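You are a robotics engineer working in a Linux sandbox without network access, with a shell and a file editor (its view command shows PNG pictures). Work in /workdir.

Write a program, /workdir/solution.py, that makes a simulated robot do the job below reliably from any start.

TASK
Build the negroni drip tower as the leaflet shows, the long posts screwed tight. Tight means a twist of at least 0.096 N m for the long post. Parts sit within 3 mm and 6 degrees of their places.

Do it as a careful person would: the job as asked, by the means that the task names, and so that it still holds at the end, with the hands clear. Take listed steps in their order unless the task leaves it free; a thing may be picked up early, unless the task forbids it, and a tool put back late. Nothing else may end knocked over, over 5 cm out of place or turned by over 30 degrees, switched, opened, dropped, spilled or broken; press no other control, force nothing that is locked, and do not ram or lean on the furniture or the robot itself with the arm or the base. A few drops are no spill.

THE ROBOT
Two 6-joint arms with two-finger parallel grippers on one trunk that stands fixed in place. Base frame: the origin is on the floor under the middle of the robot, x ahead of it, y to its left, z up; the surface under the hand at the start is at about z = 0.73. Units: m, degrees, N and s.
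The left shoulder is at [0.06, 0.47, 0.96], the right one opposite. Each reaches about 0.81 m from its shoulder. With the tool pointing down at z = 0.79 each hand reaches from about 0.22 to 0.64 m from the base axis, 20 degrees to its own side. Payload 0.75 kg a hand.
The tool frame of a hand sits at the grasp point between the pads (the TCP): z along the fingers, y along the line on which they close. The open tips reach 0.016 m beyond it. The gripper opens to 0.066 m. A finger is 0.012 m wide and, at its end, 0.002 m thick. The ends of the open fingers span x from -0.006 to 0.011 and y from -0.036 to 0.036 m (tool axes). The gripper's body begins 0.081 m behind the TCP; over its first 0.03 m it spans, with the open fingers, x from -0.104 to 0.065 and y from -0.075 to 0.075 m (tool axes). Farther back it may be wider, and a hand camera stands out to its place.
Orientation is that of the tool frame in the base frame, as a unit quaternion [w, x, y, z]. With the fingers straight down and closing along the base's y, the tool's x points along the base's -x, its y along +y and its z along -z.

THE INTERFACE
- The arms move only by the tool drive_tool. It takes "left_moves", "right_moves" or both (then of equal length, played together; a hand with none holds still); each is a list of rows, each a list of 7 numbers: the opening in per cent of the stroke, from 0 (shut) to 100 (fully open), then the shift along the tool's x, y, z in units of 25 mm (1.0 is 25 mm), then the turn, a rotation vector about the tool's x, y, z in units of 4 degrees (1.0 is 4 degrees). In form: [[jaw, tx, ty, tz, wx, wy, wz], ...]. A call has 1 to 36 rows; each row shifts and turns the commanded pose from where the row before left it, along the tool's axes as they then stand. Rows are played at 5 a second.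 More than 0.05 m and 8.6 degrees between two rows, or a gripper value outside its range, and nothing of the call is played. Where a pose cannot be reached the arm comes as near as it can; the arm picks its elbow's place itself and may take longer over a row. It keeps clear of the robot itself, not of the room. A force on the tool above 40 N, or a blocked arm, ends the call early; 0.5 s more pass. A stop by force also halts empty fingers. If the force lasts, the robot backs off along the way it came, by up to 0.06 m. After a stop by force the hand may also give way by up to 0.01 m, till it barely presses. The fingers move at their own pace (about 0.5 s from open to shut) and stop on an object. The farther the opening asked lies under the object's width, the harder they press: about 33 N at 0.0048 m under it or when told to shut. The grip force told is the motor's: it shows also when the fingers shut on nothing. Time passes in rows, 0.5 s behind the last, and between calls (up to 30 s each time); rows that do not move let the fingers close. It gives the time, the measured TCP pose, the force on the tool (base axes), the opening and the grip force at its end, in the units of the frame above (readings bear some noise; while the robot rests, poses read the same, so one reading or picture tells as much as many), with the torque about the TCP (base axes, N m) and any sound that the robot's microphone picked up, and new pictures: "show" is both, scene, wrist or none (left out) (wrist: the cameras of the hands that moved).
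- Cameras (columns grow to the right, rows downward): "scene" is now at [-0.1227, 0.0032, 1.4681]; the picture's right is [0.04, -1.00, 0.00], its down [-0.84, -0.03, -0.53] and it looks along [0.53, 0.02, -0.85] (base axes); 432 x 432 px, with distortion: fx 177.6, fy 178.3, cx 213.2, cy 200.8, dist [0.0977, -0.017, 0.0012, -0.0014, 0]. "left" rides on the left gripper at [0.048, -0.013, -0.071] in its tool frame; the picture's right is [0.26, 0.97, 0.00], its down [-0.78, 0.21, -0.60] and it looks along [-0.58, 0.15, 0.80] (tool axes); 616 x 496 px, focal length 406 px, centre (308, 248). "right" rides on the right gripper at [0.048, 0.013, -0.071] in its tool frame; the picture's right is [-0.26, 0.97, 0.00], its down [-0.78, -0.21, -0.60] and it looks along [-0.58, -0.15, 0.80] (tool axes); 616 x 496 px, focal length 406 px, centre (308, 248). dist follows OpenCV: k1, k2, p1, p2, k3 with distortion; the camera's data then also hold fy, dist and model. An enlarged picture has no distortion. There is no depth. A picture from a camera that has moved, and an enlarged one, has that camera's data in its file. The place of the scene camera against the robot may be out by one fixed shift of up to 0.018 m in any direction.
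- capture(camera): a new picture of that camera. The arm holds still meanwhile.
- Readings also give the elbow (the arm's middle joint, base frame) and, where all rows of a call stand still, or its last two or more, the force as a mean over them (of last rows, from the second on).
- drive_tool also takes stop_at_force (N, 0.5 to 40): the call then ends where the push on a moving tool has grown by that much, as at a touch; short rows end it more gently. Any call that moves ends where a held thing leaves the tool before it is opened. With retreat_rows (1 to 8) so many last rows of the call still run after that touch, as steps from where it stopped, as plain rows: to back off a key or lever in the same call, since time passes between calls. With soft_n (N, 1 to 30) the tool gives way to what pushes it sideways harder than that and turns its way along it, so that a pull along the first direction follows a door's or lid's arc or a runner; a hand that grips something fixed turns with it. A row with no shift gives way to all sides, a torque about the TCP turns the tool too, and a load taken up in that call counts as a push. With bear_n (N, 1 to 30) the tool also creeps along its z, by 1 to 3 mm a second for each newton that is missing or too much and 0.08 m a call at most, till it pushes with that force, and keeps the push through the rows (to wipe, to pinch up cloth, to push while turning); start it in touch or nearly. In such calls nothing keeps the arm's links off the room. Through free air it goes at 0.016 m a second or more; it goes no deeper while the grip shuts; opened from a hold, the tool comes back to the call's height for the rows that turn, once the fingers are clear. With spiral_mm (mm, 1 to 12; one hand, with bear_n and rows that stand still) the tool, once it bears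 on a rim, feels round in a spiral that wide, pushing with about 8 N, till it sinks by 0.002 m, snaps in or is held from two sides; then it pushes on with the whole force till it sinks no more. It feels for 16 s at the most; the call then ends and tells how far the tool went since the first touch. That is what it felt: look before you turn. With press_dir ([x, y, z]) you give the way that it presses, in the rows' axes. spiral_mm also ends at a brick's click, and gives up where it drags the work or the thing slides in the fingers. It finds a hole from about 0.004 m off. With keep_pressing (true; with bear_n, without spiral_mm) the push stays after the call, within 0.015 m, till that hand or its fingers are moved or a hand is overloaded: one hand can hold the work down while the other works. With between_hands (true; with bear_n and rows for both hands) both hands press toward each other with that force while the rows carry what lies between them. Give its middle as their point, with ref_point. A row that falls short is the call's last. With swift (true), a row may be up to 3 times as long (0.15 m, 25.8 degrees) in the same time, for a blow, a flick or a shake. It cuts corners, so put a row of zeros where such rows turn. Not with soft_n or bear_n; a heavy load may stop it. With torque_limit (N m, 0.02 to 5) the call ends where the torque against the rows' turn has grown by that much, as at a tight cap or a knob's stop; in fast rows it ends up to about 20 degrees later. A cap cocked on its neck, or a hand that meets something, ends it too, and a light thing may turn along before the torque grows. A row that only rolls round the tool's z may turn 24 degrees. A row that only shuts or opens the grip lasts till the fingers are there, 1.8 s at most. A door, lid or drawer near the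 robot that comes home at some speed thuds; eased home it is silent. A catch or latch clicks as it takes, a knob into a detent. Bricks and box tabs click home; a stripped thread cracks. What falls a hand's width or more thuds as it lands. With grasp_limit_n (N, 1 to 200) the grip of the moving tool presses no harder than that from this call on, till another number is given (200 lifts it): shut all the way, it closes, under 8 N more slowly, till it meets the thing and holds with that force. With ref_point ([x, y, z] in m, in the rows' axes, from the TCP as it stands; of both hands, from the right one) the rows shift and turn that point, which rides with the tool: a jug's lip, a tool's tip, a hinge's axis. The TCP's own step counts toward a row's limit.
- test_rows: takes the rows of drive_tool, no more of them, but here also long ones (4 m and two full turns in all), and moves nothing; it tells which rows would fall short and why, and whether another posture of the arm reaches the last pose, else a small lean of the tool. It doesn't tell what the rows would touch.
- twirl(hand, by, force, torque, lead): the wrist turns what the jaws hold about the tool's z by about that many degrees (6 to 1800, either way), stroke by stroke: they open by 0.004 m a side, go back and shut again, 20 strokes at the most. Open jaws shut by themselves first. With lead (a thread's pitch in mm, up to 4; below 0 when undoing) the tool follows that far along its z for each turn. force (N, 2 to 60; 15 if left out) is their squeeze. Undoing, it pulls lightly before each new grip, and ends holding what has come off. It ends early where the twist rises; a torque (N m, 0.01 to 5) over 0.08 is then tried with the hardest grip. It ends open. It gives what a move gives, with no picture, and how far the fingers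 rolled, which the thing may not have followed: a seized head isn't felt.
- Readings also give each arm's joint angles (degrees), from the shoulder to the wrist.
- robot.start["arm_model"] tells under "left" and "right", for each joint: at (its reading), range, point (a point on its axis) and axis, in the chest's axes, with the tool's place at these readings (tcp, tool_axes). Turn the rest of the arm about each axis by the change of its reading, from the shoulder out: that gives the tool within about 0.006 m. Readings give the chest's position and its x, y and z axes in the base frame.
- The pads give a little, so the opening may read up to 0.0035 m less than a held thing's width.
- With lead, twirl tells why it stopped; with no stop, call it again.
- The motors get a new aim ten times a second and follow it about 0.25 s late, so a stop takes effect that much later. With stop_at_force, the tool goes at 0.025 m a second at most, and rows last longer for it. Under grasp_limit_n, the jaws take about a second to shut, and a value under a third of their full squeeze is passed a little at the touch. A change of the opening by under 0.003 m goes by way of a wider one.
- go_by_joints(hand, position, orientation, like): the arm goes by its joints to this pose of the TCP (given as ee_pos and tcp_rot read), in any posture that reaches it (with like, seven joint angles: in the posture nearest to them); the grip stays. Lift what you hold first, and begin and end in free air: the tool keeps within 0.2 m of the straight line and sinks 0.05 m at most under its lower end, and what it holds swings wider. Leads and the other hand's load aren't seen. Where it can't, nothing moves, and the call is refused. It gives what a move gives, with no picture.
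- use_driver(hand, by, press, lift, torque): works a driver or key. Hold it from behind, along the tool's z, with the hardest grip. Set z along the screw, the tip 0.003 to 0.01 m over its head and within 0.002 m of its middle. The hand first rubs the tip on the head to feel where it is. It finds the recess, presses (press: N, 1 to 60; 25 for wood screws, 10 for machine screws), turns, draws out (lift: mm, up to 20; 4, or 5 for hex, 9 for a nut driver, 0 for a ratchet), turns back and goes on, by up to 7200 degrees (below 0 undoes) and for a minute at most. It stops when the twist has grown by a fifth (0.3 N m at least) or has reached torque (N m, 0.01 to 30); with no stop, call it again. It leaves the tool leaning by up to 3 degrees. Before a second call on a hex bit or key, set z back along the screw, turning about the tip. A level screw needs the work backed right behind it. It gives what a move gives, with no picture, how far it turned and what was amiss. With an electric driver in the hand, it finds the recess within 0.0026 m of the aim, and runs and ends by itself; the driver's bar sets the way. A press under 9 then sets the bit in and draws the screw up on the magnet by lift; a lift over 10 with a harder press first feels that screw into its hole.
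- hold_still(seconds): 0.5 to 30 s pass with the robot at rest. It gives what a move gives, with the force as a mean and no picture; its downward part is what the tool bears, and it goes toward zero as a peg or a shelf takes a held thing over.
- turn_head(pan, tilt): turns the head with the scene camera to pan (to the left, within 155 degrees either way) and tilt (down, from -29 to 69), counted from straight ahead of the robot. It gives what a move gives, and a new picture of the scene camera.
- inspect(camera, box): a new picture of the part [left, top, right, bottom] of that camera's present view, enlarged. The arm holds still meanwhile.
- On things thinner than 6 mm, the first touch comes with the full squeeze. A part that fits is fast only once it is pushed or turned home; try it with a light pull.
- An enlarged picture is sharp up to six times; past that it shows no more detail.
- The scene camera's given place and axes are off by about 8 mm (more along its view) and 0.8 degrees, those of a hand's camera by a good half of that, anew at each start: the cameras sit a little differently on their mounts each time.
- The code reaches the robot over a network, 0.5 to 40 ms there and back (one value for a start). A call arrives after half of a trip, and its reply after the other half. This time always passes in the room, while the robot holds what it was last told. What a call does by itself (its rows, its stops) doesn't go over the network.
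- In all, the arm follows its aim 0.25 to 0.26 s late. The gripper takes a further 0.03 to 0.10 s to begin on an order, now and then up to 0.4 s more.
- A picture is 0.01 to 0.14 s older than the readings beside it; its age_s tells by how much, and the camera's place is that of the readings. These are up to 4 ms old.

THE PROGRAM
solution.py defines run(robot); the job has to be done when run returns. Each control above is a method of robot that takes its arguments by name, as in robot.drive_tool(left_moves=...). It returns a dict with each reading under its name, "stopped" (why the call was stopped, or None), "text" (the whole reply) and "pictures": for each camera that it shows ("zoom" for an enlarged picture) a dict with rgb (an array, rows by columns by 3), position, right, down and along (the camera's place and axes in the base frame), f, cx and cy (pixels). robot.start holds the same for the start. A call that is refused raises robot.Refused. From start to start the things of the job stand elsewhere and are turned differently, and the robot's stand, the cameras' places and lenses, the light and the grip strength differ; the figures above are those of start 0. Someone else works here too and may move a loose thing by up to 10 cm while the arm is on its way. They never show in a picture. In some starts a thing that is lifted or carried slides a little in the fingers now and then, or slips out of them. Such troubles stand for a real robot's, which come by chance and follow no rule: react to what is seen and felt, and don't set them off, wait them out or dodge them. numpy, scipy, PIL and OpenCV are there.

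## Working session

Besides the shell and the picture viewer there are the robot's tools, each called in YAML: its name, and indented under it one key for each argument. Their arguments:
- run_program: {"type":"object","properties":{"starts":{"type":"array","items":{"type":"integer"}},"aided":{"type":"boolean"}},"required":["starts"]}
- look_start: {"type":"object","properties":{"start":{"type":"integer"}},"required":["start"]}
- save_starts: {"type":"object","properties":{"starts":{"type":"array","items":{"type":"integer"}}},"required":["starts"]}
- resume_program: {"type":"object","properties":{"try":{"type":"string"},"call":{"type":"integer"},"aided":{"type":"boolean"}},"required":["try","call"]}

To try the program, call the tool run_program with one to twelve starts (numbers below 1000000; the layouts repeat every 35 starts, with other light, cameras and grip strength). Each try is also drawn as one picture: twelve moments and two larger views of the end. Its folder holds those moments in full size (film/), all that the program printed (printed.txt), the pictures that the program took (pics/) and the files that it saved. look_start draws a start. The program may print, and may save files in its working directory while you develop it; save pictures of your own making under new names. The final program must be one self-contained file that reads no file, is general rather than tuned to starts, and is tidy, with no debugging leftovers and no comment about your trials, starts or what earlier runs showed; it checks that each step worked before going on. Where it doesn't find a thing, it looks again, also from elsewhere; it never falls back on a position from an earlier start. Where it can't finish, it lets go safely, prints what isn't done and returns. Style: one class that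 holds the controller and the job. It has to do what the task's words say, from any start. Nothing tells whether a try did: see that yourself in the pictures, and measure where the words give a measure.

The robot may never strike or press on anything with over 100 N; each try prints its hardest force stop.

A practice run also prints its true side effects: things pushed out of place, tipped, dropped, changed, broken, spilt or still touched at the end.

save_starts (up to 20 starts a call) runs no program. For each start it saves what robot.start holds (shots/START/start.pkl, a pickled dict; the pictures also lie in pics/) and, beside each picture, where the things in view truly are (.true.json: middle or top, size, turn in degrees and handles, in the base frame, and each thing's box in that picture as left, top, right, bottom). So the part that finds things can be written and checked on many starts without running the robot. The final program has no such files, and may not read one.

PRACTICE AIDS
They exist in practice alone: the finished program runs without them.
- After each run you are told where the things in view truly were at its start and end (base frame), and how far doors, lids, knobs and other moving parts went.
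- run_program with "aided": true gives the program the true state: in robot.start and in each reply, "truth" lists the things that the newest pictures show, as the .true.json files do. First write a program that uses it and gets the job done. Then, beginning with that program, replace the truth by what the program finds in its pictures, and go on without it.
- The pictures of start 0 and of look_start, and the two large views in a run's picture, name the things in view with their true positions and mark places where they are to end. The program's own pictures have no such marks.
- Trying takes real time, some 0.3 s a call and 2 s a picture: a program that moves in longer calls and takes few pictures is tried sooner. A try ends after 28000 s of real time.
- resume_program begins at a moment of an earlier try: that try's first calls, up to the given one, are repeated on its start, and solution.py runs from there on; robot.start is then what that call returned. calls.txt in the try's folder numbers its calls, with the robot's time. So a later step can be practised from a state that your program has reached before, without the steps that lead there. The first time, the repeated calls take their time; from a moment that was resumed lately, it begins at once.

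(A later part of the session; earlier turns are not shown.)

```bash
cd /workdir && cat src/c_motion.py src/d_hands.py
```

```text
    # ------------------------------------------------------------ moving the arms

    def joints_at(self, hand, tool):
        """The joint readings at which the tool truly has this pose."""
        arm = self.arms[hand]
        plain = shift(*-self.mean[arm.stand]) @ tool @ inverse(nudge(self.mean[arm.jitter]))
        return joints_for(hand, plain) - self.mean[arm.offsets]

    def lag(self, hand, q):
        arm = self.arms[hand]
        return (joint_lag(q) + arm.bias)[arm.way, range(6)]

    def lose_command(self, hand):
        """After the robot has moved a hand by itself, its command is only roughly known."""
        arm = self.arms[hand]
        arm.exact, arm.command = False, links(hand, arm.q - self.lag(hand, arm.q))[-1]

    def renew_command(self, hand):
        """Makes the command known exactly again, without much of a move."""
        arm = self.arms[hand]
        command = links(hand, arm.q - self.lag(hand, arm.q))[-1]
        self.take(self.robot.go_by_joints(
            hand=hand, position=list(command[:3, 3] / 1000), like=list(np.insert(arm.q / DEG, 2, 0)),
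            orientation=list(np.roll(Rotation.from_matrix(command[:3, :3]).as_quat(), 1))))
        arm.exact, arm.command = True, command

    def drive(self, hand, commands, **options):
        """Plays commanded poses as rows. Gives the hand camera's view where one was asked for."""
        arm, views = self.arms[hand], {}
        for first in range(0, len(commands), 36):
            rows = []
            for command in commands[first:first + 36]:
                step = inverse(arm.command) @ command
                rotation = Rotation.from_matrix(step[:3, :3]).as_rotvec()
                rows.append([100 * arm.jaw / OPEN, *step[:3, 3] / 25, *rotation / (4 * DEG)])
                arm.command = command
            reply = self.robot.drive_tool(**{hand + "_moves": np.array(rows).tolist()}, **options)
            views = self.take(reply)
            if reply["stopped"]:
                self.lose_command(hand)
                raise Failure(f"the {hand} arm was stopped: {reply['stopped']}")
        return views.get(hand)

    def follow(self, hand, path, free=True):
        """Takes the joints through these readings, one a row, leading each joint by its friction."""
        arm = self.arms[hand]
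        start, turned_at, commands = arm.q, arm.q.copy(), []
        for k, q in enumerate(path):
            ahead = path[min(k + 2, len(path) - 1)] - turned_at
            arm.way = np.where(np.abs(ahead) > 0.07 * DEG, ahead > 0, arm.way)
            turned_at = np.where(arm.way, np.maximum(turned_at, q), np.minimum(turned_at, q))
            command = links(hand, q - self.lag(hand, q))[-1]
            last = commands[-1] if commands else arm.command
            count = int(max(norm(command[:3, 3] - last[:3, 3]) / 48, norm(rotation_between(last, command)) / 0.145)) + 1
            commands += [between(last, command, (n + 1) / count) for n in range(count)]
        self.fade(arm.jitter, JITTER, np.exp(-norm(path[-1] - start) / 0.4))
        self.drive(hand, commands + commands[-1:])
        if free:
            error = arm.q - path[-1]
            sliding = (np.abs(arm.q - start) > 0.15 * DEG) | (error * (2 * arm.way - 1) > 0)
            arm.bias[arm.way, range(6)] += np.where(sliding, 0.6, 0.4) * np.clip(error, -0.6 * DEG, 0.6 * DEG)
            arm.bias = np.clip(arm.bias, -0.8 * DEG, 0.8 * DEG)

    def line(self, hand, start, end, pace):
        """Joint readings along a straight line between two true poses, a pace apart."""
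        count = int(max(norm(end[:3, 3] - start[:3, 3]) / pace, norm(rotation_between(start, end)) / (0.006 * pace))) + 1
        return [self.joints_at(hand, between(start, end, (k + 1) / count)) for k in range(count)]

    def slide(self, hand, tool, pace=10.0, free=True):
        """Moves the tool in a straight line to a true pose."""
        path = self.line(hand, self.where(hand), tool, pace)
        if min(joint_room(q) for q in path) < -7 * DEG:
            raise Failure(f"the {hand} arm cannot reach")
        self.follow(hand, path, free)

    def settle(self, hand, tool, point=(0, 0, 0), tolerance=0.6, tries=4):
        """Corrects the pose till a point that rides with the tool is in its place."""
        for _ in range(tries):
            now = self.where(hand)
            error = (apply(tool, point) - apply(now, point)) * (1, 1, 0.5)
            if norm(error) < tolerance and norm(rotation_between(now, tool)) < 0.8 * DEG:
                return
            self.follow(hand, [self.joints_at(hand, tool)])

    def set_jaw(self, hand, opening):
        arm = self.arms[hand]
        arm.jaw = min(opening, OPEN)
        self.drive(hand, [arm.command] * 3)

    def hand_view(self, hand):
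        return self.drive(hand, [self.arms[hand].command], show="wrist")

    # ------------------------------------------------------------ keeping clear

    def surroundings(self, hand, but=(), parked=False):
        """Point clouds of all that this arm could hit."""
        clouds = [cloud(apply(self.where(name), self.things[name].shape.points)) for name in self.known(but)
                  if self.things[name].parent != hand]
        clouds += [cloud(stroke((PLATE_FRONT, y, PLATE_TOP), (PLATE_FRONT, y + 200, PLATE_TOP), 6)[0])
                   for y in range(-600, 600, 200)]
        for body, frame in self.bodies(OTHER[hand], PARKED if parked else None):
            corners, parts = apply(frame, body.points), np.linspace(0, 1, 9)[:, None]
            clouds.append(cloud(np.vstack([a + parts * (b - a) for a, b in itertools.combinations(corners, 2)])))
        return surround(clouds)

    def gaps(self, hand, q, jaw, around, load=(), ease=3.0):
        """Distances from the arm's bodies and its load to the table and to things near. Fingers may come closer."""
        bodies = self.bodies(hand, q, jaw)
        bodies += [(body, bodies[2][1] @ frame) for body, frame in load]
        result = []
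        for k, (body, frame) in enumerate(bodies):
            x, _, z = apply(frame, body.points).T
            over_table = np.minimum(z - TABLE, np.maximum(z - PLATE_TOP, x - PLATE_FRONT)).min()
            result += [gap + ease * (k < 2) for gap in (over_table, *body_gaps(body, frame, around))]
        return np.array(result)

    def grasp_of(self, name):
        """The pose of a held thing in its hand."""
        thing = self.things[name]
        return thing.frame @ nudge(self.mean[thing.index])

    def route(self, hand, goal, margin):
        """Joint readings to pass through, on straight joint moves, to get to the goal clear of everything."""
        arm, around = self.arms[hand], self.surroundings(hand)
        load = [(self.things[arm.held].shape.body, self.grasp_of(arm.held))] if arm.held else []
        jaw = arm.gap if arm.held else max(arm.gap, arm.jaw)
        ends = [(links(hand, q)[-1][:3, 3], self.gaps(hand, q, jaw, around, load).min()) for q in (arm.q, goal)]

        def clear(a, b):
            count = int(np.abs(b - a) @ LEVERS / 14) + 1
            for k in self.random.permutation(count):
                q = a + (b - a) * (k + 1) / count
                position = links(hand, q)[-1][:3, 3]
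                needed = min(margin, *(gap - 1.5 + 0.2 * norm(position - end) for end, gap in ends))
                if position[0] < 130 or self.gaps(hand, q, jaw, around, load).min() < needed:
                    return False
            return True

        def shortened(path):
            far = next(k for k in range(len(path) - 1, 0, -1) if k == 1 or clear(path[0], path[k]))
            return [path[far]] + (shortened(path[far:]) if far < len(path) - 1 else [])

        if clear(arm.q, goal):
            return [goal]
        for height in np.array([6, 12, 20, 30]) * DEG:
            vias = [np.clip(q + height * np.array([0, -1.3, 0.6, 0, 0.5, 0]), JOINT_LOW, JOINT_HIGH) for q in (arm.q, goal)]
            if clear(*vias) and clear(arm.q, vias[0]) and clear(vias[1], goal):
                return shortened([arm.q, *vias, goal])
        trees = [[[arm.q]], [[goal]]]
        for attempt in range(900):
            own, other = trees[attempt % 2], trees[1 - attempt % 2]
            branch = own[self.random.integers(len(own))]
            step = self.random.normal((0, -10, 8, 0, 2, 0), (12, 10, 14, 8, 10, 15)) * DEG
            via = branch[-1] + self.random.uniform(0.2, 1.2) * (step + self.random.uniform(0, 0.4) * (other[0][0] - branch[-1]))
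            via = np.clip(via, JOINT_LOW, JOINT_HIGH)
            if clear(branch[-1], via):
                own.append(branch + [via])
                nearest = min(other, key=lambda path: np.abs(path[-1] - via) @ LEVERS)
                if clear(via, nearest[-1]):
                    path = own[-1] + nearest[::-1]
                    return shortened(path[::-1] if attempt % 2 else path)
        raise Failure(f"no free way for the {hand} arm")

    def travel(self, hand, goal, margin=22.0):
        """Moves the arm through free air to these joint readings."""
        arm, path = self.arms[hand], []
        if not arm.exact:
            self.renew_command(hand)
        start = arm.q
        for via in self.route(hand, goal, margin):
            count = int(max(np.abs(via - start) @ LEVERS / 38, np.abs(via - start).max() / (5.5 * DEG))) + 2
            parts = np.linspace(0, 1, count + 1)[1:]
            path += [start + (via - start) * (part - np.sin(2 * np.pi * part) / 18) for part in parts] + [via]
            start = via
        self.follow(hand, path)

    def park(self, hand):
        if np.abs(self.arms[hand].q - PARKED).max() > 4 * DEG:
            self.travel(hand, PARKED)

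    # ------------------------------------------------------------ planning grasps

    def opening_for(self, name):
        return min(self.things[name].shape.grip[0] + 15, OPEN)

    def grasps(self, name):
        """Yields a cost, a key shared by grasps that differ only by a turn about the thing's axis, and a tool pose."""
        thing = self.things[name]
        _, lowest, top = thing.shape.grip
        tilts = (0, 10, 20, 30, 40, 50, 60, 75, 90, 105, 120) if thing.shape.round else (0, 10, 20, 30, 40)
        turns = np.arange(0, 360, 15 if thing.shape.round else 180) * DEG
        variants = [(0, 0)] if thing.shape.round else [(0, 0), (-22, 0), (22, 0), (0, 5)]
        for tilt, (along, higher) in itertools.product(sorted({*tilts, *(-t for t in tilts)}), variants):
            cos, corner = max(np.cos(tilt * DEG), 0), 5 * abs(np.sin(tilt * DEG))
            floor = lowest + higher
            depth = np.clip((top - 2 - floor - corner) / max(cos, 0.6), 4, 12 if cos > 0.5 else 7)
            height = min(floor + depth * cos + corner, top - 1) if cos > 0.4 else (floor + top) / 2
            pad = shift(0 if thing.kind == "long post" else -PAD_X, 0, depth - PAD_TIP)
            for angle in turns:
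                yield ((tilt / 28) ** 2 + (tilt > 0) + abs(along) / 12 + higher, (tilt, along, higher),
                       turn(2, angle) @ shift(along, 0, height) @ turn(1, np.pi + tilt * DEG) @ pad)

    def strain(self, hand, tool, rise):
        """How awkward it is to work at this tool pose, lift from it and draw back; with the joint readings."""
        readings = []
        for frame in (tool, shift(z=rise) @ tool, tool @ shift(z=-BACK)):
            readings.append(self.joints_at(hand, frame))
            if joint_room(readings[-1]) < 0 or np.abs(readings[-1] - readings[0]).max() > 50 * DEG:
                return np.inf, None
        q = readings[0] / DEG
        tight = max(0, 22 - min(joint_room(reading) for reading in readings) / DEG)
        return (tight / 11) ** 2 + (max(0, 60 - q[2]) / 20) ** 2 + (q[3] / 50) ** 2 + (q[5] / 130) ** 2, readings

    def crowding(self, hand, readings, jaw, around):
        gaps = [self.gaps(hand, q, jaw, around) for q in readings]
        if min(gap.min() for gap in gaps) < 4:
            return np.inf
        return sum(np.square(np.maximum(16 - gap, 0)).sum() for gap in gaps) / 70

    def plan_place(self, hand, name, grasp, goal, around):
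        """The cost of the easiest of a goal's poses for a thing held so, and that pose."""
        options = [(*self.strain(hand, frame @ grasp, goal.depth + HOVER), frame) for frame in goal.frames]
        best = np.inf, None
        for cost, readings, frame in sorted(options, key=lambda option: option[0]):
            if cost >= best[0]:
                break
            cost += self.crowding(hand, readings, self.opening_for(name), around)
            if cost < best[0]:
                best = cost, frame
        return best

    def plan_move(self, name, start, goal, most_tilt=180):
        """The best hand and grasp to take a thing from a pose to a goal; None where there is none."""
        thing, jaw = self.things[name], self.opening_for(name)
        own = surround([cloud(thing.shape.points)])
        options, best, placings = [], None, {}
        for hand, (cost, key, grasp) in itertools.product(SIDE, self.grasps(name)):
            tool = start @ grasp
            if abs(key[0]) <= most_tilt and abs(tool[2, 1]) < 0.35 and tool[2, 2] < -0.2:
                strain, readings = self.strain(hand, tool, LIFT)
                options.append((cost + strain + 10 * abs(tool[2, 1]), hand, key, grasp, readings))
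        around = {hand: self.surroundings(hand, but=[name], parked=True) for hand in SIDE}
        for cost, hand, key, grasp, readings in sorted(options, key=lambda option: option[0]):
            if cost >= (best.cost if best else np.inf):
                break
            if (hand, key) not in placings or len(goal.frames) <= 2:
                placings[hand, key] = self.plan_place(hand, name, grasp, goal, around[hand])[0]
                if min(body_gaps(body, grasp, own)[0] for body in HAND) < 4:
                    placings[hand, key] = np.inf
            cost += placings[hand, key]
            if cost < (best.cost if best else np.inf):
                cost += self.crowding(hand, readings, jaw, around[hand])
                if cost < (best.cost if best else np.inf):
                    best = Record(cost=cost, hand=hand, grasp=grasp)
        return best

    # ------------------------------------------------------------ looking

    def study(self, view, names):
        """Fits these things to a view, and then the others that it shows. Gives the support of all."""
        support = self.observe(view, names)
        return self.observe(view, self.known(but=names)) | support

    def check_grip(self, view, name):
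        """Fits a held thing, both as it was held and as if it had slid. Gives whether it has slid."""
        thing, before = self.things[name], self.saved()
        held = self.observe(view, [name])[name] or 0.0
        if held > 0.93:
            return False
        steady = self.saved()
        self.restore(before)
        self.put(name, self.grasp_of(name), SLID, thing.parent, pivot=(PAD_X, 0, 8))
        if (self.observe(view, [name])[name] or 0.0) > max(held + 0.07, 0.42):
            return True
        self.restore(steady)
        return False

    def tower(self):
        return [name for name, thing in self.things.items() if "base" in (name, thing.parent)]

    def check_tower(self, view):
        """Fits the tower, which may have crept a little."""
        self.doubt("base", [0, 0, 0.3 * DEG, 0.5, 0.5, 0])
        return self.observe(view, self.tower())

    def calibrate(self, hand, count=5):
        """Looks at the boards from the places that tell most about the errors of the arm and its camera."""
        arm, around = self.arms[hand], self.surroundings(hand)
        boards = [name for name, thing in self.things.items() if not thing.shape.round and thing.kind != "leaflet"]
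        for _ in range(count):
            options = []
            for _ in range(1500):
                name = self.random.choice(["base", *(n for n in boards if n != "shelf rest")])
                frame, change = self.locate(name)
                centre = frame @ shift(z=self.things[name].shape.height)
                bearing, lean, roll, distance = self.random.uniform((0, 0, 0, 200), (2 * np.pi, 55 * DEG, 2 * np.pi, 340))
                camera = centre @ turn(2, bearing) @ turn(1, np.pi - lean) @ turn(2, roll) @ shift(z=-distance)
                q = self.joints_at(hand, camera @ turn(0, -13 * DEG) @ inverse(CAMERA_ON_HAND[hand]))
                if joint_room(q) > 4 * DEG and abs(q[3]) < 70 * DEG:
                    rows = adjoint(inverse(centre)) @ (change - self.locate_camera(hand, q)[1])
                    rows /= np.array([0.4 * DEG] * 3 + [0.7] * 3)[:, None]
                    gain = np.linalg.slogdet(np.eye(6) + rows @ self.covariance @ rows.T)[1]
                    options.append((gain - np.abs(q - arm.q).max() / 3 + (name == "base"), q))
            for _, q in sorted(options, key=lambda option: -option[0]):
                if self.gaps(hand, q, OPEN, around).min() > 65 and links(hand, q)[-1][0, 3] > 170:
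                    self.travel(hand, q, margin=55)
                    self.study(self.hand_view(hand), boards)
                    break

    # ------------------------------------------------------------ picking and placing

    def pick(self, name, hand, grasp):
        """Looks at a thing from close by, grips it and lifts it."""
        arm, thing = self.arms[hand], self.things[name]
        self.park(OTHER[hand])
        arm.jaw = self.opening_for(name)
        self.travel(hand, self.joints_at(hand, self.where(name) @ grasp @ shift(z=-BACK)))
        self.doubt(name, [0, 0, 0 if thing.shape.round else 0.5 * DEG, 1.5, 1.5, 0])
        support = self.study(self.hand_view(hand), [name])[name]
        if support is not None and support < 0.42:
            raise Missing(name)
        tool = self.where(name) @ grasp
        self.slide(hand, tool @ shift(z=-0.6 * BACK))
        self.slide(hand, tool, pace=8)
        self.settle(hand, tool, tolerance=0.9, tries=3)
        self.grip(name, hand)
        self.slide(hand, shift(z=LIFT) @ self.where(hand), pace=7, free=False)

    def grip(self, name, hand):
        """Shuts the fingers on a thing, which they centre and square between them."""
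        arm, thing = self.arms[hand], self.things[name]
        self.set_jaw(hand, 0)
        if not -5 < arm.gap - thing.shape.grip[0] < 2.5:
            self.set_jaw(hand, self.opening_for(name))
            raise Missing(name)
        frame, across = inverse(self.where(hand)) @ self.where(name), np.array([0.0, 1.0, 0.0])
        pad = apply(inverse(frame), (PAD_X, 0, 8))
        touch = pad * ((0, 0, 1) if thing.shape.round else (1, 0, 1))
        side = unit(frame[1, :3] * (1, 1, 0)) if thing.shape.round else across * np.sign(frame[1, 1])
        squared = nudge([*np.cross(frame[:3, :3] @ side, across), 0, 0, 0]) @ frame
        squared[:3, 3] += apply(frame, touch) * (1, 0, 1) - apply(squared, touch)
        self.put(name, squared, IN_HAND, hand, pivot=(PAD_X, 0, 8))
        arm.held = name

    def release(self, hand, parent=None, frame=None):
        """Opens the fingers and draws the hand back. The thing is taken to rest in its parent at this pose."""
        arm, name = self.arms[hand], self.arms[hand].held
        frame = inverse(self.where(parent)) @ self.where(name) if frame is None else frame
        self.put(name, frame, [0.4 * DEG, 0.4 * DEG, 2 * DEG, 0.6, 0.6, 0.4], parent)
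        arm.held = None
        self.set_jaw(hand, self.opening_for(name))
        self.slide(hand, self.where(hand) @ shift(z=-BACK), pace=8, free=False)

    def tool_for(self, name, frame):
        """The tool pose that brings a held thing to this pose."""
        return frame @ inverse(self.grasp_of(name))

    def hover(self, name, goal):
        """Carries a held thing to just above its goal. Gives the pose it is to get, within the goal's parent."""
        hand = self.things[name].parent
        self.check_grip(self.hand_view(hand), name)
        cost, frame = self.plan_place(hand, name, inverse(self.grasp_of(name)), goal, self.surroundings(hand))
        if frame is None:
            raise Failure(f"the {name} cannot be set down as it is held")
        seat = inverse(self.where(goal.parent)) @ frame
        self.travel(hand, self.joints_at(hand, shift(z=goal.depth + HOVER) @ self.tool_for(name, frame)))
        return seat

    def lower(self, name, goal, seat, aside=(0, 0)):
        """Lines a held thing up over its seat by sight and lets it down. Gives how much too high it stays."""
        hand = self.things[name].parent

        def tool(height):
            return self.tool_for(name, shift(*aside, height) @ self.where(goal.parent) @ seat)

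        for height in (13, 7):
            view = self.hand_view(hand)
            slid = self.check_grip(view, name)
            if goal.parent:
                self.check_tower(view)
            if slid:
                self.slide(hand, tool(goal.depth + 18), pace=5)
            self.slide(hand, tool(goal.depth + height), pace=5)
            if not goal.parent:
                break
        for height in (5, 3.5, 2.5, 2) if goal.parent else ():
            tip = self.grasp_of(name)[:3, 3]
            if height < 5 and norm((apply(tool(0), tip) - self.where(name)[:3, 3])[:2]) < 0.6:
                break
            self.follow(hand, [self.joints_at(hand, tool(goal.depth + height))])
        for height in sorted({max(goal.depth - 6, -3), -3}, reverse=True):
            self.follow(hand, self.line(hand, tool(self.height_over(name, goal, seat)), tool(height), 3), free=False)
            if self.height_over(name, goal, seat) > max(height + 3, 1.5):
                break
        return self.height_over(name, goal, seat)

    def height_over(self, name, goal, seat):
        return self.where(name)[2, 3] - (self.where(goal.parent) @ seat)[2, 3]
```

```bash
cd /workdir && cat src/e_survey.py src/f_job.py; cat dev/hooks.py dev/mk.sh dev/pl.py dev/s2.py dev/x8.py dev/x2.py dev/fake.py dev/ov.py
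```

```text
    # ------------------------------------------------------------ finding things

    def panorama(self):
        """A sharp view of the whole table, put together from enlarged pictures of the scene camera."""
        for hand in SIDE:
            self.park(hand)
        lens = self.robot.turn_head(pan=0, tilt=50)["pictures"]["scene"]
        self.view_of("scene", lens)
        extent = project(Record(f=1.0, centre=0.0), self.scene.given, WORKSPACE)
        low, high = extent.min(0), extent.max(0)
        f, half, (k1, k2) = 950.0, 0.22, lens["dist"][:2]
        size = tuple(((high - low) * f).astype(int))
        total, weights = np.zeros((size[1], size[0], 3), np.float32), np.full((size[1], size[0], 1), 1e-20, np.float32)
        middles = [np.linspace(a + half, b - half, int(np.ceil((b - a - 2 * half) / (1.8 * half))) + 1)
                   for a, b in zip(low, high)]
        for middle in itertools.product(*middles):
            square = np.dot(middle, middle)
            pixel = np.array(middle) * (1 + k1 * square + k2 * square ** 2) * lens["f"] + (lens["cx"], lens["cy"])
            reach = int(half * (1 + 2 * k1 * square) * lens["f"]) + 1
            pixel = np.clip(pixel, reach, np.array(lens["rgb"].shape[1::-1]) - reach).astype(int)
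            tile = self.robot.inspect(camera="scene", box=np.r_[pixel - reach, pixel + reach].tolist())["pictures"]["zoom"]
            scale = f / tile["f"]
            warp = np.c_[scale * np.eye(2), -low * f - scale * (np.array([tile["cx"], tile["cy"]]) - 0.5)]
            window = np.outer(*(np.bartlett(count) ** 4 for count in tile["rgb"].shape[:2]))
            weight = cv2.warpAffine(window.astype(np.float32), warp, size)[..., None]
            total += weight * cv2.warpAffine(tile["rgb"], warp, size, flags=cv2.INTER_CUBIC, borderMode=cv2.BORDER_REPLICATE)
            weights += weight
        rgb = np.round(total / weights).astype(np.uint8)
        return Record(camera="scene", rgb=rgb, image=colours(rgb), f=f, centre=-low * f)

    def on_plane(self, view, pixels, height):
        """Where the sight lines of these pixels meet a level plane."""
        camera = self.locate_camera(view.camera)[0]
        rays = np.c_[(pixels - view.centre) / view.f, np.ones(len(pixels))] @ camera[:3, :3].T
        return camera[:3, 3] + rays * ((height - camera[2, 3]) / np.minimum(rays[:, 2], -1e-3))[:, None]

    def over_table(self, points):
        """How far points lie inside the edge of the table, as far as the scene camera shows it."""
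        corners = self.on_plane(*self.table_outline, TABLE)[:, :2]
        sides = ConvexHull(corners).equations
        return -(points[..., :2] @ sides[:, :2].T + sides[:, 2]).max(-1)

    def seeds(self, view, form, floor):
        """Places on the floor where the picture has much of a shape's material."""
        camera = self.locate_camera(view.camera)[0]
        xs, ys = np.meshgrid(np.arange(160, 880, 3.0), np.arange(-720, 600, 3.0))
        points = np.stack([xs, ys, 0 * xs + floor + form.centre[2]], axis=-1)
        seen = sample(np.pad(view.materials[form.material], 1), project(view, camera, points) + 1)
        seen *= ((points - camera[:3, 3]) @ camera[:3, 2] > 30) & ((self.over_table(points) > 0) | (xs < 230))
        screens = [(PLATE, np.eye(4))] + ([] if self.things["leaflet"].lost else
                                          [(SHAPES["leaflet"].body, inverse(self.where("leaflet")))])
        for body, back in screens:
            seen *= ~behind(body, apply(back, camera[:3, 3]), apply(back, points.reshape(-1, 3)), 6.0).reshape(xs.shape)
        much, result = cv2.GaussianBlur(seen, (0, 0), form.radius / 7), []
        while len(result) < (12 if form.glass else 5) and much.max() > 0.1:
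            row, column = np.unravel_index(much.argmax(), much.shape)
            result.append(points[row, column] * (1, 1, 0) + floor * UP)
            cv2.circle(much, (int(column), int(row)), int(form.radius / (4 if form.glass else 3) + 3), 0, -1)
        return result

    def sweep(self, view, name, seed, rests):
        """Tries a thing in each resting pose all round a place. Gives the best score and pose."""
        thing, camera = self.things[name], self.locate_camera(view.camera)[0]
        form, scale = thing.shape, view.f / norm(seed - camera[:3, 3])
        reach = 0.4 * form.radius + 9
        steps = np.linspace(-reach, reach, 31)
        offsets = np.array([(x, y) for x in steps for y in steps if np.hypot(x, y) <= reach], np.float32)
        middle, margin = project(view, camera, seed + form.centre * UP), 1.25 * scale * (reach + form.radius)
        low = np.maximum(middle - margin, 0).astype(int)
        high = np.minimum(middle + margin, view.image.shape[1::-1]).astype(int)
        if (high - low).min() < 12:
            return 0.0, None
        crop = np.s_[low[1]:high[1], low[0]:high[0]]
        maps = edge_maps(view.image[crop], min(scale, CLOSE_UP), 3 if form.glass else 1)
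        field = np.pad(spread(maps, max(1.0, 0.9 * scale * (steps[1] - steps[0]))), ((0, 0), (1, 1), (1, 1)))
        material = np.pad(view.materials[form.material][crop], 1)

        def pixels_of(points):
            pixels = [project(view, camera, points + step) for step in (0, (1, 0, 0), (0, 1, 0))]
            at = pixels[0] - low + 1.5 + np.tensordot(offsets, np.array(pixels[1:]) - pixels[0], 1)
            at = np.clip(at, 0, high - low + 1).astype(int)
            return at[..., 1], at[..., 0]

        best = 0.0, None
        for rest in rests:
            thing.frame = shift(*seed) @ rest
            colour = material[pixels_of(apply(thing.frame, form.inside))].mean(1)
            outline = self.outline(view, name, occlusion=form.round) if colour.max() > 0.3 else None
            if outline and len(outline.points) >= 15:
                planes = map_index(self.trace(view, outline).normals, outline.looks)
                edges = field[(planes, *pixels_of(apply(thing.frame, outline.points)))].mean(1)
                scores = 2 * edges * (0.6 + 0.4 * outline.share) * (1 if form.glass else np.minimum(colour / 0.7, 1))
                if scores.max() > best[0]:
                    best = scores.max(), shift(*offsets[scores.argmax()]) @ thing.frame
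        return best

    def explain(self, view, name):
        """Wipes a found thing out of the material maps, so that nothing is found within it."""
        form = self.things[name].shape
        pixels = project(view, self.locate_camera(view.camera)[0], apply(self.where(name), form.body.points))
        outline = cv2.convexHull(np.clip(pixels, -9999, 9999).astype(np.int32))
        plain = form.material in ("pale wood", "paper", "china", "glass")
        for material in [form.material] if plain else ["dark wood", "copper", "brass", "steel"]:
            cv2.fillConvexPoly(view.materials[material], outline, 0)
            cv2.polylines(view.materials[material], [outline], True, 0, 5)

    def nearness(self, name, frame, others):
        """The distance from a thing at this pose to the nearest of the others; below 0 where they overlap."""
        points, result = apply(frame, self.things[name].shape.points), 99.0
        for other in others:
            body, local = self.things[other].shape.body, apply(inverse(self.where(other)), points)
            result = min(result, (local @ body.planes[:, :3].T + body.planes[:, 3]).max(1).min())
        return result

    def known(self, but=()):
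        return [name for name, thing in self.things.items() if not thing.lost and name not in but]

    def accept(self, view, name, frame):
        """Takes a thing as found. Where it touches another, it may lean on it or stand on it."""
        form = self.things[name].shape
        propped = form.round and self.nearness(name, frame, self.known()) < 3
        lying = 10 * DEG < tilt_of(frame) < 170 * DEG
        lean = (5 if propped or lying else 0.2) * DEG
        spin = 8 * DEG if lying or not form.round else 0
        self.put(name, frame, [lean, lean, spin, 30, 30, 9 if propped else 2 if lying else 0.2])
        self.observe(view, [name], least=0, most=2.5 + form.radius / 40)
        self.explain(view, name)

    def find(self, view, names):
        """Looks for those of these things that are lost, and accepts the clearest finds first."""
        finds = []
        for name in {self.things[name].kind: name for name in names if self.things[name].lost}.values():
            form = self.things[name].shape
            floor = TABLE + (RAIL if name in SHELVES and not self.things[name].handled else 0)
            seeds = self.seeds(view, form, floor)
            yaws = [0] if form.round else np.arange(-126, -54, 3) if name == "leaflet" else np.arange(0, 360, 3)
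            yaws = yaws[:60] if not form.round and name != "long block" else yaws
            own = [self.sweep(view, name, seed, [resting(form, 0, yaw * DEG) for yaw in yaws]) for seed in seeds]
            wanted = sum(self.things[other].lost and self.things[other].shape is form for other in names)
            if form.round and sum(score > 0.75 for score, _ in own) < wanted:
                rests = [resting(form, tilt, yaw * DEG) for tilt in leanings(form.pieces[0].profile)
                         for yaw in range(0, 360, 15 if tilt < 3 else 360)]
                own += [(0.85 * score, frame) for score, frame in (self.sweep(view, name, seed, rests) for seed in seeds)]
            finds += [(score, form, frame) for score, frame in own if score > (0.27 if form.glass else 0.38)]
        taken = []
        for score, form, frame in sorted(finds, key=lambda entry: -entry[0]):
            name = next((name for name in names if self.things[name].lost and self.things[name].shape is form), None)
            if name and self.nearness(name, frame, taken) > -7:
                self.accept(view, name, frame)
                self.things[name].score = score
                taken.append(name)

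    def find_posts(self, view):
        """Tries the posts in the rack, both ways round."""
        before, options = self.saved(), []
        for way in (1, -1):
            self.restore(before)
            for name, (x, z) in RACKED.items():
                self.put(name, self.where("rack") @ shift(way * x, 0, z), [0.3 * DEG, 0.3 * DEG, 0, 2, 2, 0.2])
            support = {name: self.observe(view, [name], least=0.6)[name] or 0.0 for name in RACKED}
            options.append((sum(support.values()), support, self.saved()))
        _, support, state = max(options, key=lambda option: option[0])
        self.restore(state)
        for name in RACKED:
            self.things[name].lost = support[name] < 0.6
            if not self.things[name].lost:
                self.explain(view, name)

    def find_all(self, view):
        """Looks for everything that is lost in one view, from the large things to the small."""
        view.materials = material_maps(view.image)
        if view.camera == "scene":
            contours = cv2.findContours(cv2.erode((view.materials["table"] > 0.9).astype(np.uint8), np.ones((5, 5))),
                                        cv2.RETR_EXTERNAL, cv2.CHAIN_APPROX_SIMPLE)[0]
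            large = np.vstack([contour for contour in contours if cv2.contourArea(contour) > 5000])
            self.table_outline = view, cv2.approxPolyDP(cv2.convexHull(large), 2, True)[:, 0]
        for name in self.known():
            if self.in_view(view, name) and name != "shelf rest":
                self.explain(view, name)
        unracked = self.things["rack"].lost
        self.find(view, ["leaflet"])
        self.find(view, ["base", *SHELVES, "rack", "long block"])
        if unracked and not self.things["rack"].lost:
            self.find_posts(view)
        for names in (["small block"], [*RACKED], ["spreader", "basket", "lid", "funnel", "valve", "finial 1", "finial 2"],
                      ["flask", "chamber", "reservoir"]):
            self.find(view, names)
        if self.things["shelf rest"].lost and not any(self.things[name].lost for name in SHELVES):
            dark, pale = (self.where(name) for name in SHELVES)
            middle = (dark[:3, 3] + pale[:3, 3]) / 2 - RAIL * UP
            self.put("shelf rest", pose(dark[:3, :3], middle), [0, 0, 2 * DEG, 8, 8, 0.2])
            self.observe(view, ["shelf rest"], most=4)

    # ------------------------------------------------------------ the job

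    def goal_on_tower(self, name, x, z, depth):
        """The valve's knob has to face the label's side, and the shelves lie along the base."""
        thing = self.things[name]
        yaws = [-90] if name == "valve" else range(0, 360, 15 if thing.shape.round else 180)
        return Record(parent="base", depth=depth, frames=[self.where("base") @ shift(x, 0, z) @ turn(2, yaw * DEG)
                                                          for yaw in yaws])

    def place(self, name, goal):
        """Sets a held thing into its goal and lets go of it."""
        hand = self.things[name].parent
        seat = self.hover(name, goal)
        for attempt in range(9):
            aside = 1.2 * (attempt > 1) * np.array([np.cos(2.4 * attempt), np.sin(2.4 * attempt)])
            if self.lower(name, goal, seat, aside) < (1.8 if goal.parent else 6):
                self.release(hand, goal.parent, seat)
                return hand
            self.slide(hand, shift(z=goal.depth + 16 - self.height_over(name, goal, seat)) @ self.where(hand), free=False)
        raise Failure(f"the {name} does not go into its place")

    def move(self, name, goal):
        plan = self.plan_move(name, self.where(name), goal)
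        self.pick(name, plan.hand, plan.grasp)
        hand = self.place(name, goal)
        self.study(self.hand_view(hand), [name])

    def roll(self, hand, angle, sink=0.0):
        """Turns the wrist, clockwise seen from above. Gives the twist that it then bears."""
        arm = self.arms[hand]
        count = int(abs(angle) / (23 * DEG)) + 1
        self.drive(hand, [shift(z=-sink * k / count) @ arm.command @ turn(2, angle * k / count)
                          for k in range(1, count + 1)])
        return -arm.torque @ arm.read[:3, 2]

    def screw_in(self, name, x):
        """Turns a long post home in strokes, till the pads slip on it with more than the twist asked for."""
        def start_of_stroke(hand, back=0.0):
            q = self.joints_at(hand, shift(*apply(self.where("base"), (x, 0, SCREWED_HOME + 115 + back))) @ turn(1, np.pi))
            return np.append(q[:5], -SIDE[hand] * 150 * DEG)

        hand = max(SIDE, key=lambda hand: start_of_stroke(hand, BACK)[2])
        arm, squeeze = self.arms[hand], 20.0
        self.park(OTHER[hand])
        arm.jaw = 38
        self.travel(hand, start_of_stroke(hand, BACK))
        for stroke in range(14):
            self.doubt(name, [0.4 * DEG, 0.4 * DEG, 0, 0.2, 0.2, 1.5], pivot=(x, 0, 20))
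            self.doubt("base", [0, 0, 1 * DEG, 1, 1, 0])
            self.check_tower(self.hand_view(hand))
            left_over = self.grasp_of(name)[2, 3] - SCREWED_HOME
            tool = self.locate_tool(hand, start_of_stroke(hand))[0]
            if stroke == 0:
                self.slide(hand, tool, pace=8)
            self.settle(hand, tool, tolerance=0.9, tries=2)
            arm.jaw = 0
            self.drive(hand, [arm.command] * 3, grasp_limit_n=squeeze)
            self.roll(hand, 280 * DEG, sink=2)
            twist = np.mean([self.roll(hand, 4 * DEG) for _ in range(5)]) if left_over < 2.5 else 0.0
            say('twist',stroke,left_over,twist,arm.squeeze)
            arm.jaw = 38
            self.drive(hand, [arm.command] * 2, grasp_limit_n=200)
            if twist > 0.14:
                self.put(name, shift(x, 0, SCREWED_HOME), [0.1 * DEG, 0.1 * DEG, 0, 0.15, 0.15, 0.15], "base")
                self.slide(hand, self.where(hand) @ shift(z=-BACK), free=False)
                return
            if twist > 0.09:
                squeeze += 6
            self.roll(hand, -SIDE[hand] * arm.q[5] - 150 * DEG, sink=-2)
        raise Failure(f"the {name} does not get tight")


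# ======== dev hooks
import pickle,time,traceback,os
np.set_printoptions(precision=2,suppress=True,linewidth=220)
KIND={'tower base':'base','copper funnel':'funnel','infusion chamber':'chamber','peel basket':'basket','drip spreader':'spreader','drip valve':'valve','reservoir lid':'lid'}
LOG=open('log.txt','w')
def say(*a):
    print(*a,file=LOG,flush=True)
class Spy:
    def __init__(s,r): s.r=r;s.start=r.start;s.Refused=r.Refused;s.n=0;s.last=r.start;s.truth={}
    def __getattr__(s,k):
        f=getattr(s.r,k)
        def g(**kw):
            s.n+=1;rep=f(**kw);s.last=rep
            if rep.get('stopped') or k in('twirl',) or 'sound' in rep or 'heard' in rep['text'] or 'spiral_mm' in kw: say('  call',s.n,k,'|',' | '.join(l for l in rep['text'].split('\n') if not l.startswith(('left_','right_','chest','head','time_s')))[:600])
            for t in rep.get('truth') or (): s.truth[t['name'],round(t['centre'][1]*10)]=t
            return rep
        return g
def draw(b,view,names,gamma=.7,zoom=1):
    im=cv2.resize((255*(view.rgb/255.)**gamma).astype(np.uint8),None,fx=zoom,fy=zoom,interpolation=cv2.INTER_CUBIC)
    for n in names:
        o=b.outline(view,n)
        if len(o.points)==0: continue
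        for u,bd in zip(b.trace(view,o).pixels,o.looks): cv2.circle(im,tuple(((u+.5)*zoom*16-8).astype(int)),11,[(0,255,255),(255,0,255),(255,255,0)][bd],-1,cv2.LINE_AA,4)
    return im
def calstr(b):
    return '\n'.join(f"{h} off {b.mean[a.offsets]/DEG} stand {b.mean[a.stand]} mount {b.mean[a.mount[:3]]/DEG} {b.mean[a.mount[3:]]}" for h,a in b.arms.items())+f"\nscene {b.mean[b.scene.mount[:3]]/DEG} {b.mean[b.scene.mount[3:]]}"
def ps(T): return f"[{T[0,3]:.1f} {T[1,3]:.1f} {T[2,3]:.1f} y{yaw_of(T)/DEG:.0f} t{tilt_of(T)/DEG:.1f}]"
def snapshot(b,tag):
    os.makedirs('st',exist_ok=True)
    d={k:v for k,v in b.__dict__.items() if k not in('robot','things')}
    d['things']={n:Record(**{k:v for k,v in t.__dict__.items() if k!='shape'}) for n,t in b.things.items()}
    pickle.dump(d,open(f'st/{b.robot.n:04d}_{tag}.pkl','wb'))
def reload(b,path):
    import glob;path=glob.glob('/workdir/runs/'+path)[0];b.robot.n=int(os.path.basename(path)[:4])
    d=pickle.load(open(path,'rb'));b.__dict__.update(d)
    for t in b.things.values(): t.shape=SHAPES[t.kind]
class Dev(TowerBuilder):
    depth=0
    def observe(s,view,names,*a,**k):
        old={n:s.where(n) for n in names};pre=(s.mean.copy(),s.covariance.copy())
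        r=super().observe(view,names,*a,**k);seen=[n for n in r if r[n] is not None]
        if seen:
            os.makedirs('ov',exist_ok=True);view.k=getattr(view,'k',0)+1;view.seen=getattr(view,'seen',[])+seen
            cv2.imwrite(f'ov/{s.robot.n:04d}.jpg',draw(s,view,view.seen)[...,::-1])
            say('  see',s.robot.n,view.camera,' '.join(f"{n.replace(' ','')[:10]}:{r[n]:.2f}/{norm(s.where(n)[:3,3]-old[n][:3,3]):.1f}" for n in seen))
        return r
    def follow(s,hand,path,free=True):
        super().follow(hand,path,free);a=s.arms[hand];T=links(hand,path[-1])[-1]
        say('  go',s.robot.n,hand[0],len(path),'q',np.round(path[-1]/DEG).astype(int),'err',a.read[:3,3]-T[:3,3],'%.2f'%(norm(rotation_between(a.read,T))/DEG),'F',a.force,'gap %.1f'%a.gap)
def traced(name,snap=False):
    f=getattr(TowerBuilder,name)
    def g(s,*a,**k):
        if snap: snapshot(s,name)
        t=time.process_time();say(f'{name}{[x for x in a if isinstance(x,(str,int,float))]} call {s.robot.n} t={s.robot.last.get("time_s")}')
        try: r=f(s,*a,**k)
        except Failure as e: say(f' !{name}',type(e).__name__,e);raise
        if name=='plan_move': say(' plan',r and (round(r.cost,1),r.hand,round(180-tilt_of(r.grasp)/DEG)),'%.1fs'%(time.process_time()-t))
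        elif isinstance(r,(float,bool,np.floating,np.bool_)): say(f' ={name}',r)
        return r
    setattr(Dev,name,g)
for _n in 'move pick hover calibrate drag install screw_in survey'.split():
    if hasattr(TowerBuilder,_n): traced(_n,True)
for _n in 'check_grip plan_move lower release find_again relocate'.split():
    if hasattr(TowerBuilder,_n): traced(_n)

def photo(b,tag,point,half=36):
    p=b.robot.capture(camera='scene')['pictures']['scene'];v=b.view_of('scene',p);u=project(v,b.locate_camera('scene')[0],np.array(point,float))
    u=np.clip(u,half,431-half).astype(int);z=b.robot.inspect(camera='scene',box=[int(x) for x in (*(u-half),*(u+half))])['pictures']['zoom']
    cv2.imwrite(f'{tag}.png',z['rgb'][...,::-1]);return b.view_of('scene',z)
#!/bin/bash
# usage: mk.sh main.py  -> solution.py with dev hooks
cd /workdir; cat src/[a-y]_*.py dev/hooks.py dev/$1 > solution.py; python3 -m py_compile solution.py
import sys;sys.path.insert(0,'/workdir/dev')
exec(open('/workdir/dev/lib.py').read())
import types;sys.modules['types'].SimpleNamespace=Record
class R0:
    def __init__(s,k): s.start=pickle.load(open(f'/workdir/shots/{k}/start.pkl','rb'))
def load(k):
    v,given,t0,t1,q=pickle.load(open(f'/workdir/pano/{k}.pkl','rb'));b=TowerBuilder(R0(k));b.scene.given=given;v.image=colours(v.rgb)
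    for h,a in b.arms.items(): a.q=q[h];a.gap=66
    tr={(t['name'],round(t['centre'][0],2),round(t['centre'][1],2)):t for t in [*t0,*t1.values()]}
    return b,v,list(tr.values())
exec(open('/workdir/dev/pl.py').read())
for k in map(int,sys.argv[1:]):
    b,v,tr=load(k);t=time.time();b.find_all(v);dt=time.time()-t
    C=lambda n:apply(b.where(n),b.things[n].shape.centre*(0,0,1) if b.things[n].shape.round else b.things[n].shape.centre)
    pairs=[]
    for x in tr:
        kd=KIND.get(x['name'],x['name']);ns=[n for n in b.known() if b.things[n].kind==kd]
        if ns: n=min(ns,key=lambda n:norm(C(n)-1e3*np.array(x['centre'])));pairs.append((n,C(n),1e3*np.array(x['centre']),x))
    A=np.array([np.r_[p[1][:2],1] for p in pairs]);B=np.array([p[2][:2] for p in pairs]);w=np.ones(len(A))
    for _ in range(9): M=np.linalg.lstsq(A*w[:,None],B*w[:,None],rcond=None)[0];e=norm(A@M-B);w=1/(1+e/2)
    bad=[f"{p[0]}:{d:.0f}mm t{tilt_of(b.where(p[0]))/DEG:.0f}/{p[3]['tilt']}" for p,d in zip(pairs,e) if d>4 or abs(tilt_of(b.where(p[0]))/DEG-p[3]['tilt'])>6]
    print(k,'%.0fs'%dt,'LOST',[n for n in b.things if b.things[n].lost],'BAD',bad,'low',{n:round(float(t.score),2) for n,t in b.things.items() if getattr(t,'score',1)<.5},flush=True)
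    cv2.imwrite(f'/tmp/f{k}.png',draw(b,v,b.known())[...,::-1]);pickle.dump((b.saved(),b.table_outline[1]),open(f'/workdir/pano/f{k}.pkl','wb'))
def run(robot):
    b=Dev(Spy(robot));b.park('left');b.park('right');arm=b.arms['left']
    for yaw in (0,90,180):
      for y,z in ((150,760),(150,800),(150,900),(400,760)):
        T=shift(330,y,z)@turn(2,yaw*DEG)@turn(1,np.pi);rows=[];last=arm.command
        for G in [shift(z=100)@T,T]+[shift(-10*k)@T for k in range(1,26)]:
            s=inverse(last)@G;rows.append([100,*s[:3,3]/25,*Rotation.from_matrix(s[:3,:3]).as_rotvec()/(4*DEG)]);last=G
        r=robot.test_rows(left_moves=np.array(rows).tolist());say(yaw,y,z,r['text'][:330])
    b.travel('left',b.joints_at('left',shift(300,100,930)@turn(2,0)@turn(1,np.pi+30*DEG)));v=b.hand_view('left');cv2.imwrite('plate1.png',v.rgb[...,::-1]);c1=b.locate_camera('left')[0]
    b.travel('left',b.joints_at('left',shift(250,100,1000)@turn(2,np.pi)@turn(1,np.pi+10*DEG)));v=b.hand_view('left');cv2.imwrite('plate2.png',v.rgb[...,::-1]);c2=b.locate_camera('left')[0]
    pickle.dump((c1,c2),open('c.pkl','wb'))
def run(robot):
    b=Dev(Spy(robot));reload(b,'008*/st/*end.pkl');hand='left';arm=b.arms[hand]
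    try:
        b.park('right')
        B=b.where('base');bear=np.arctan2(B[1,3]-470,B[0,3]-60)
        G=turn(2,bear-yaw_of(B)-.1)@shift(z=24)@turn(1,np.pi-25*DEG)@shift(-PAD_X,0,-PAD_TIP)
        arm.jaw=40;b.travel(hand,b.joints_at(hand,shift(z=40)@B@G));b.study(b.hand_view(hand),['base']);B=b.where('base')
        b.slide(hand,shift(z=8)@B@G,pace=6);b.settle(hand,shift(z=7)@B@G);b.slide(hand,shift(z=-5)@B@G,pace=3,free=False)
        say('tips',ps(b.where(hand)@shift(PAD_X,0,PAD_TIP)),'corner',apply(b.where(hand),(8.5,0,16)))
        b.set_jaw(hand,66);say('gap',arm.gap,arm.squeeze);b.study(b.hand_view(hand),['base'])
        B2=shift(350,30,TABLE)@turn(2,-90*DEG)
        b.follow(hand,b.line(hand,shift(z=-3)@B@G,shift(z=-3)@B2@G,8),free=False);say('gap',arm.gap,arm.squeeze,ps(b.where(hand)@inverse(G)))
        B3=B2@turn(2,-25*DEG);b.follow(hand,b.line(hand,shift(z=-3)@B2@G,shift(z=-3)@B3@G,8),free=False);say('gap',arm.gap,arm.squeeze,ps(b.where(hand)@inverse(G)))
        F=b.where(hand)@inverse(G);b.put('base',shift(F[0,3],F[1,3],TABLE)@turn(2,yaw_of(F)),[0,0,6*DEG,4,4,0])
        b.set_jaw(hand,40);b.slide(hand,shift(z=60)@b.where(hand),free=False);b.study(b.hand_view(hand),['base']);say('base',ps(b.where('base')))
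        snapshot(b,'dragged')
        goal=Record(parent='base',depth=12,frames=[b.where('base')@shift(-SPAN,0,14)@turn(2,a*15*DEG) for a in range(24)])
        name='long post 1';p=b.plan_move(name,b.where(name),goal);b.pick(name,p.hand,p.grasp);seat=b.hover(name,goal);snapshot(b,'over');h=b.lower(name,goal,seat)
        say('  at',ps(b.where(name)),'goal',ps(b.where(goal.parent)@seat));snapshot(b,'in')
        photo(b,'in',b.where(name)[:3,3]+(0,0,50))
        b.release(hand,'base');b.doubt(name,[3*DEG,3*DEG,0,1,1,3],pivot=(-SPAN,0,20));b.study(b.hand_view(hand),[name]);say('  rests',ps(b.where(name)))
        photo(b,'free',b.where(name)[:3,3]+(0,0,50))
    except Exception: say(traceback.format_exc());print(traceback.format_exc()[-600:])
    snapshot(b,'end')
# kinematic stand-in for dry runs: python3 fake.py START
import sys,pickle,os,numpy as np
os.makedirs('/tmp/dry',exist_ok=True);os.chdir('/tmp/dry')
exec(open('/workdir/solution.py').read())
class R:
    class Refused(Exception): pass
    def __init__(s,k):
        s.start=pickle.load(open(f'/workdir/shots/{k}/start.pkl','rb'));s.T={};s.g={h:66 for h in SIDE};s.width=20
        for h in SIDE: s.T[h]=pose(Rotation.from_quat(np.roll(s.start[h+'_tcp_rot'],-1)).as_matrix(),1000*np.array(s.start[h+'_ee_pos']))
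    def rep(s,pic=None):
        r=dict(stopped=None,text='',time_s=0)
        for h in SIDE:
            q=joints_for(h,s.T[h]);T=links(h,q+joint_lag(q).mean(0))[-1]
            r.update({h+'_ee_pos':T[:3,3]/1e3,h+'_tcp_rot':np.roll(Rotation.from_matrix(T[:3,:3]).as_quat(),1),h+'_finger_gap':s.g[h]/1e3,h+'_finger_force':0,h+'_force':[0,0,0],h+'_torque':[0,0,.2]})
            if pic==h: C=T@CAMERA_ON_HAND[h];r['pictures']={h:dict(rgb=np.zeros((496,616,3),np.uint8),right=C[:3,0],down=C[:3,1],along=C[:3,2],position=C[:3,3]/1e3,f=405.5,cx=308,cy=248)}
        return r
    def go_by_joints(s,hand,position,orientation,like): s.T[hand]=pose(Rotation.from_quat(np.roll(orientation,-1)).as_matrix(),1000*np.array(position));return s.rep()
    def drive_tool(s,show=None,**k):
        for h in SIDE:
            if h+'_moves' in k:
                for r in k[h+'_moves']:
                    r=np.array(r);assert norm(r[1:4])<2 and norm(r[4:])<2.15;s.T[h]=s.T[h]@nudge(np.r_[r[4:]*4*DEG,r[1:4]*25])
                    if r[0]>0: s.g[h]=r[0]*.66;s.width=min(s.g[h]-15,54) if r[0]<100 else 54
                    else: s.g[h]=s.width
                return s.rep(h if show else None)
Dev.observe=lambda s,v,names,*a,**k:dict.fromkeys(names,.9)
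run(R(int(sys.argv[1])))
import sys,glob
sys.path.insert(0,'/workdir/dev')
from plot import *
d=glob.glob(f'/workdir/runs/{sys.argv[1]}*')[0];ims=[]
for k in sys.argv[2:]:
    im=cv2.imread(f'{d}/ov/{int(k):04d}.jpg')[...,::-1].copy();cv2.putText(im,k,(5,18),0,.6,(255,255,0),2);ims.append(im)
grid(ims,3)
```

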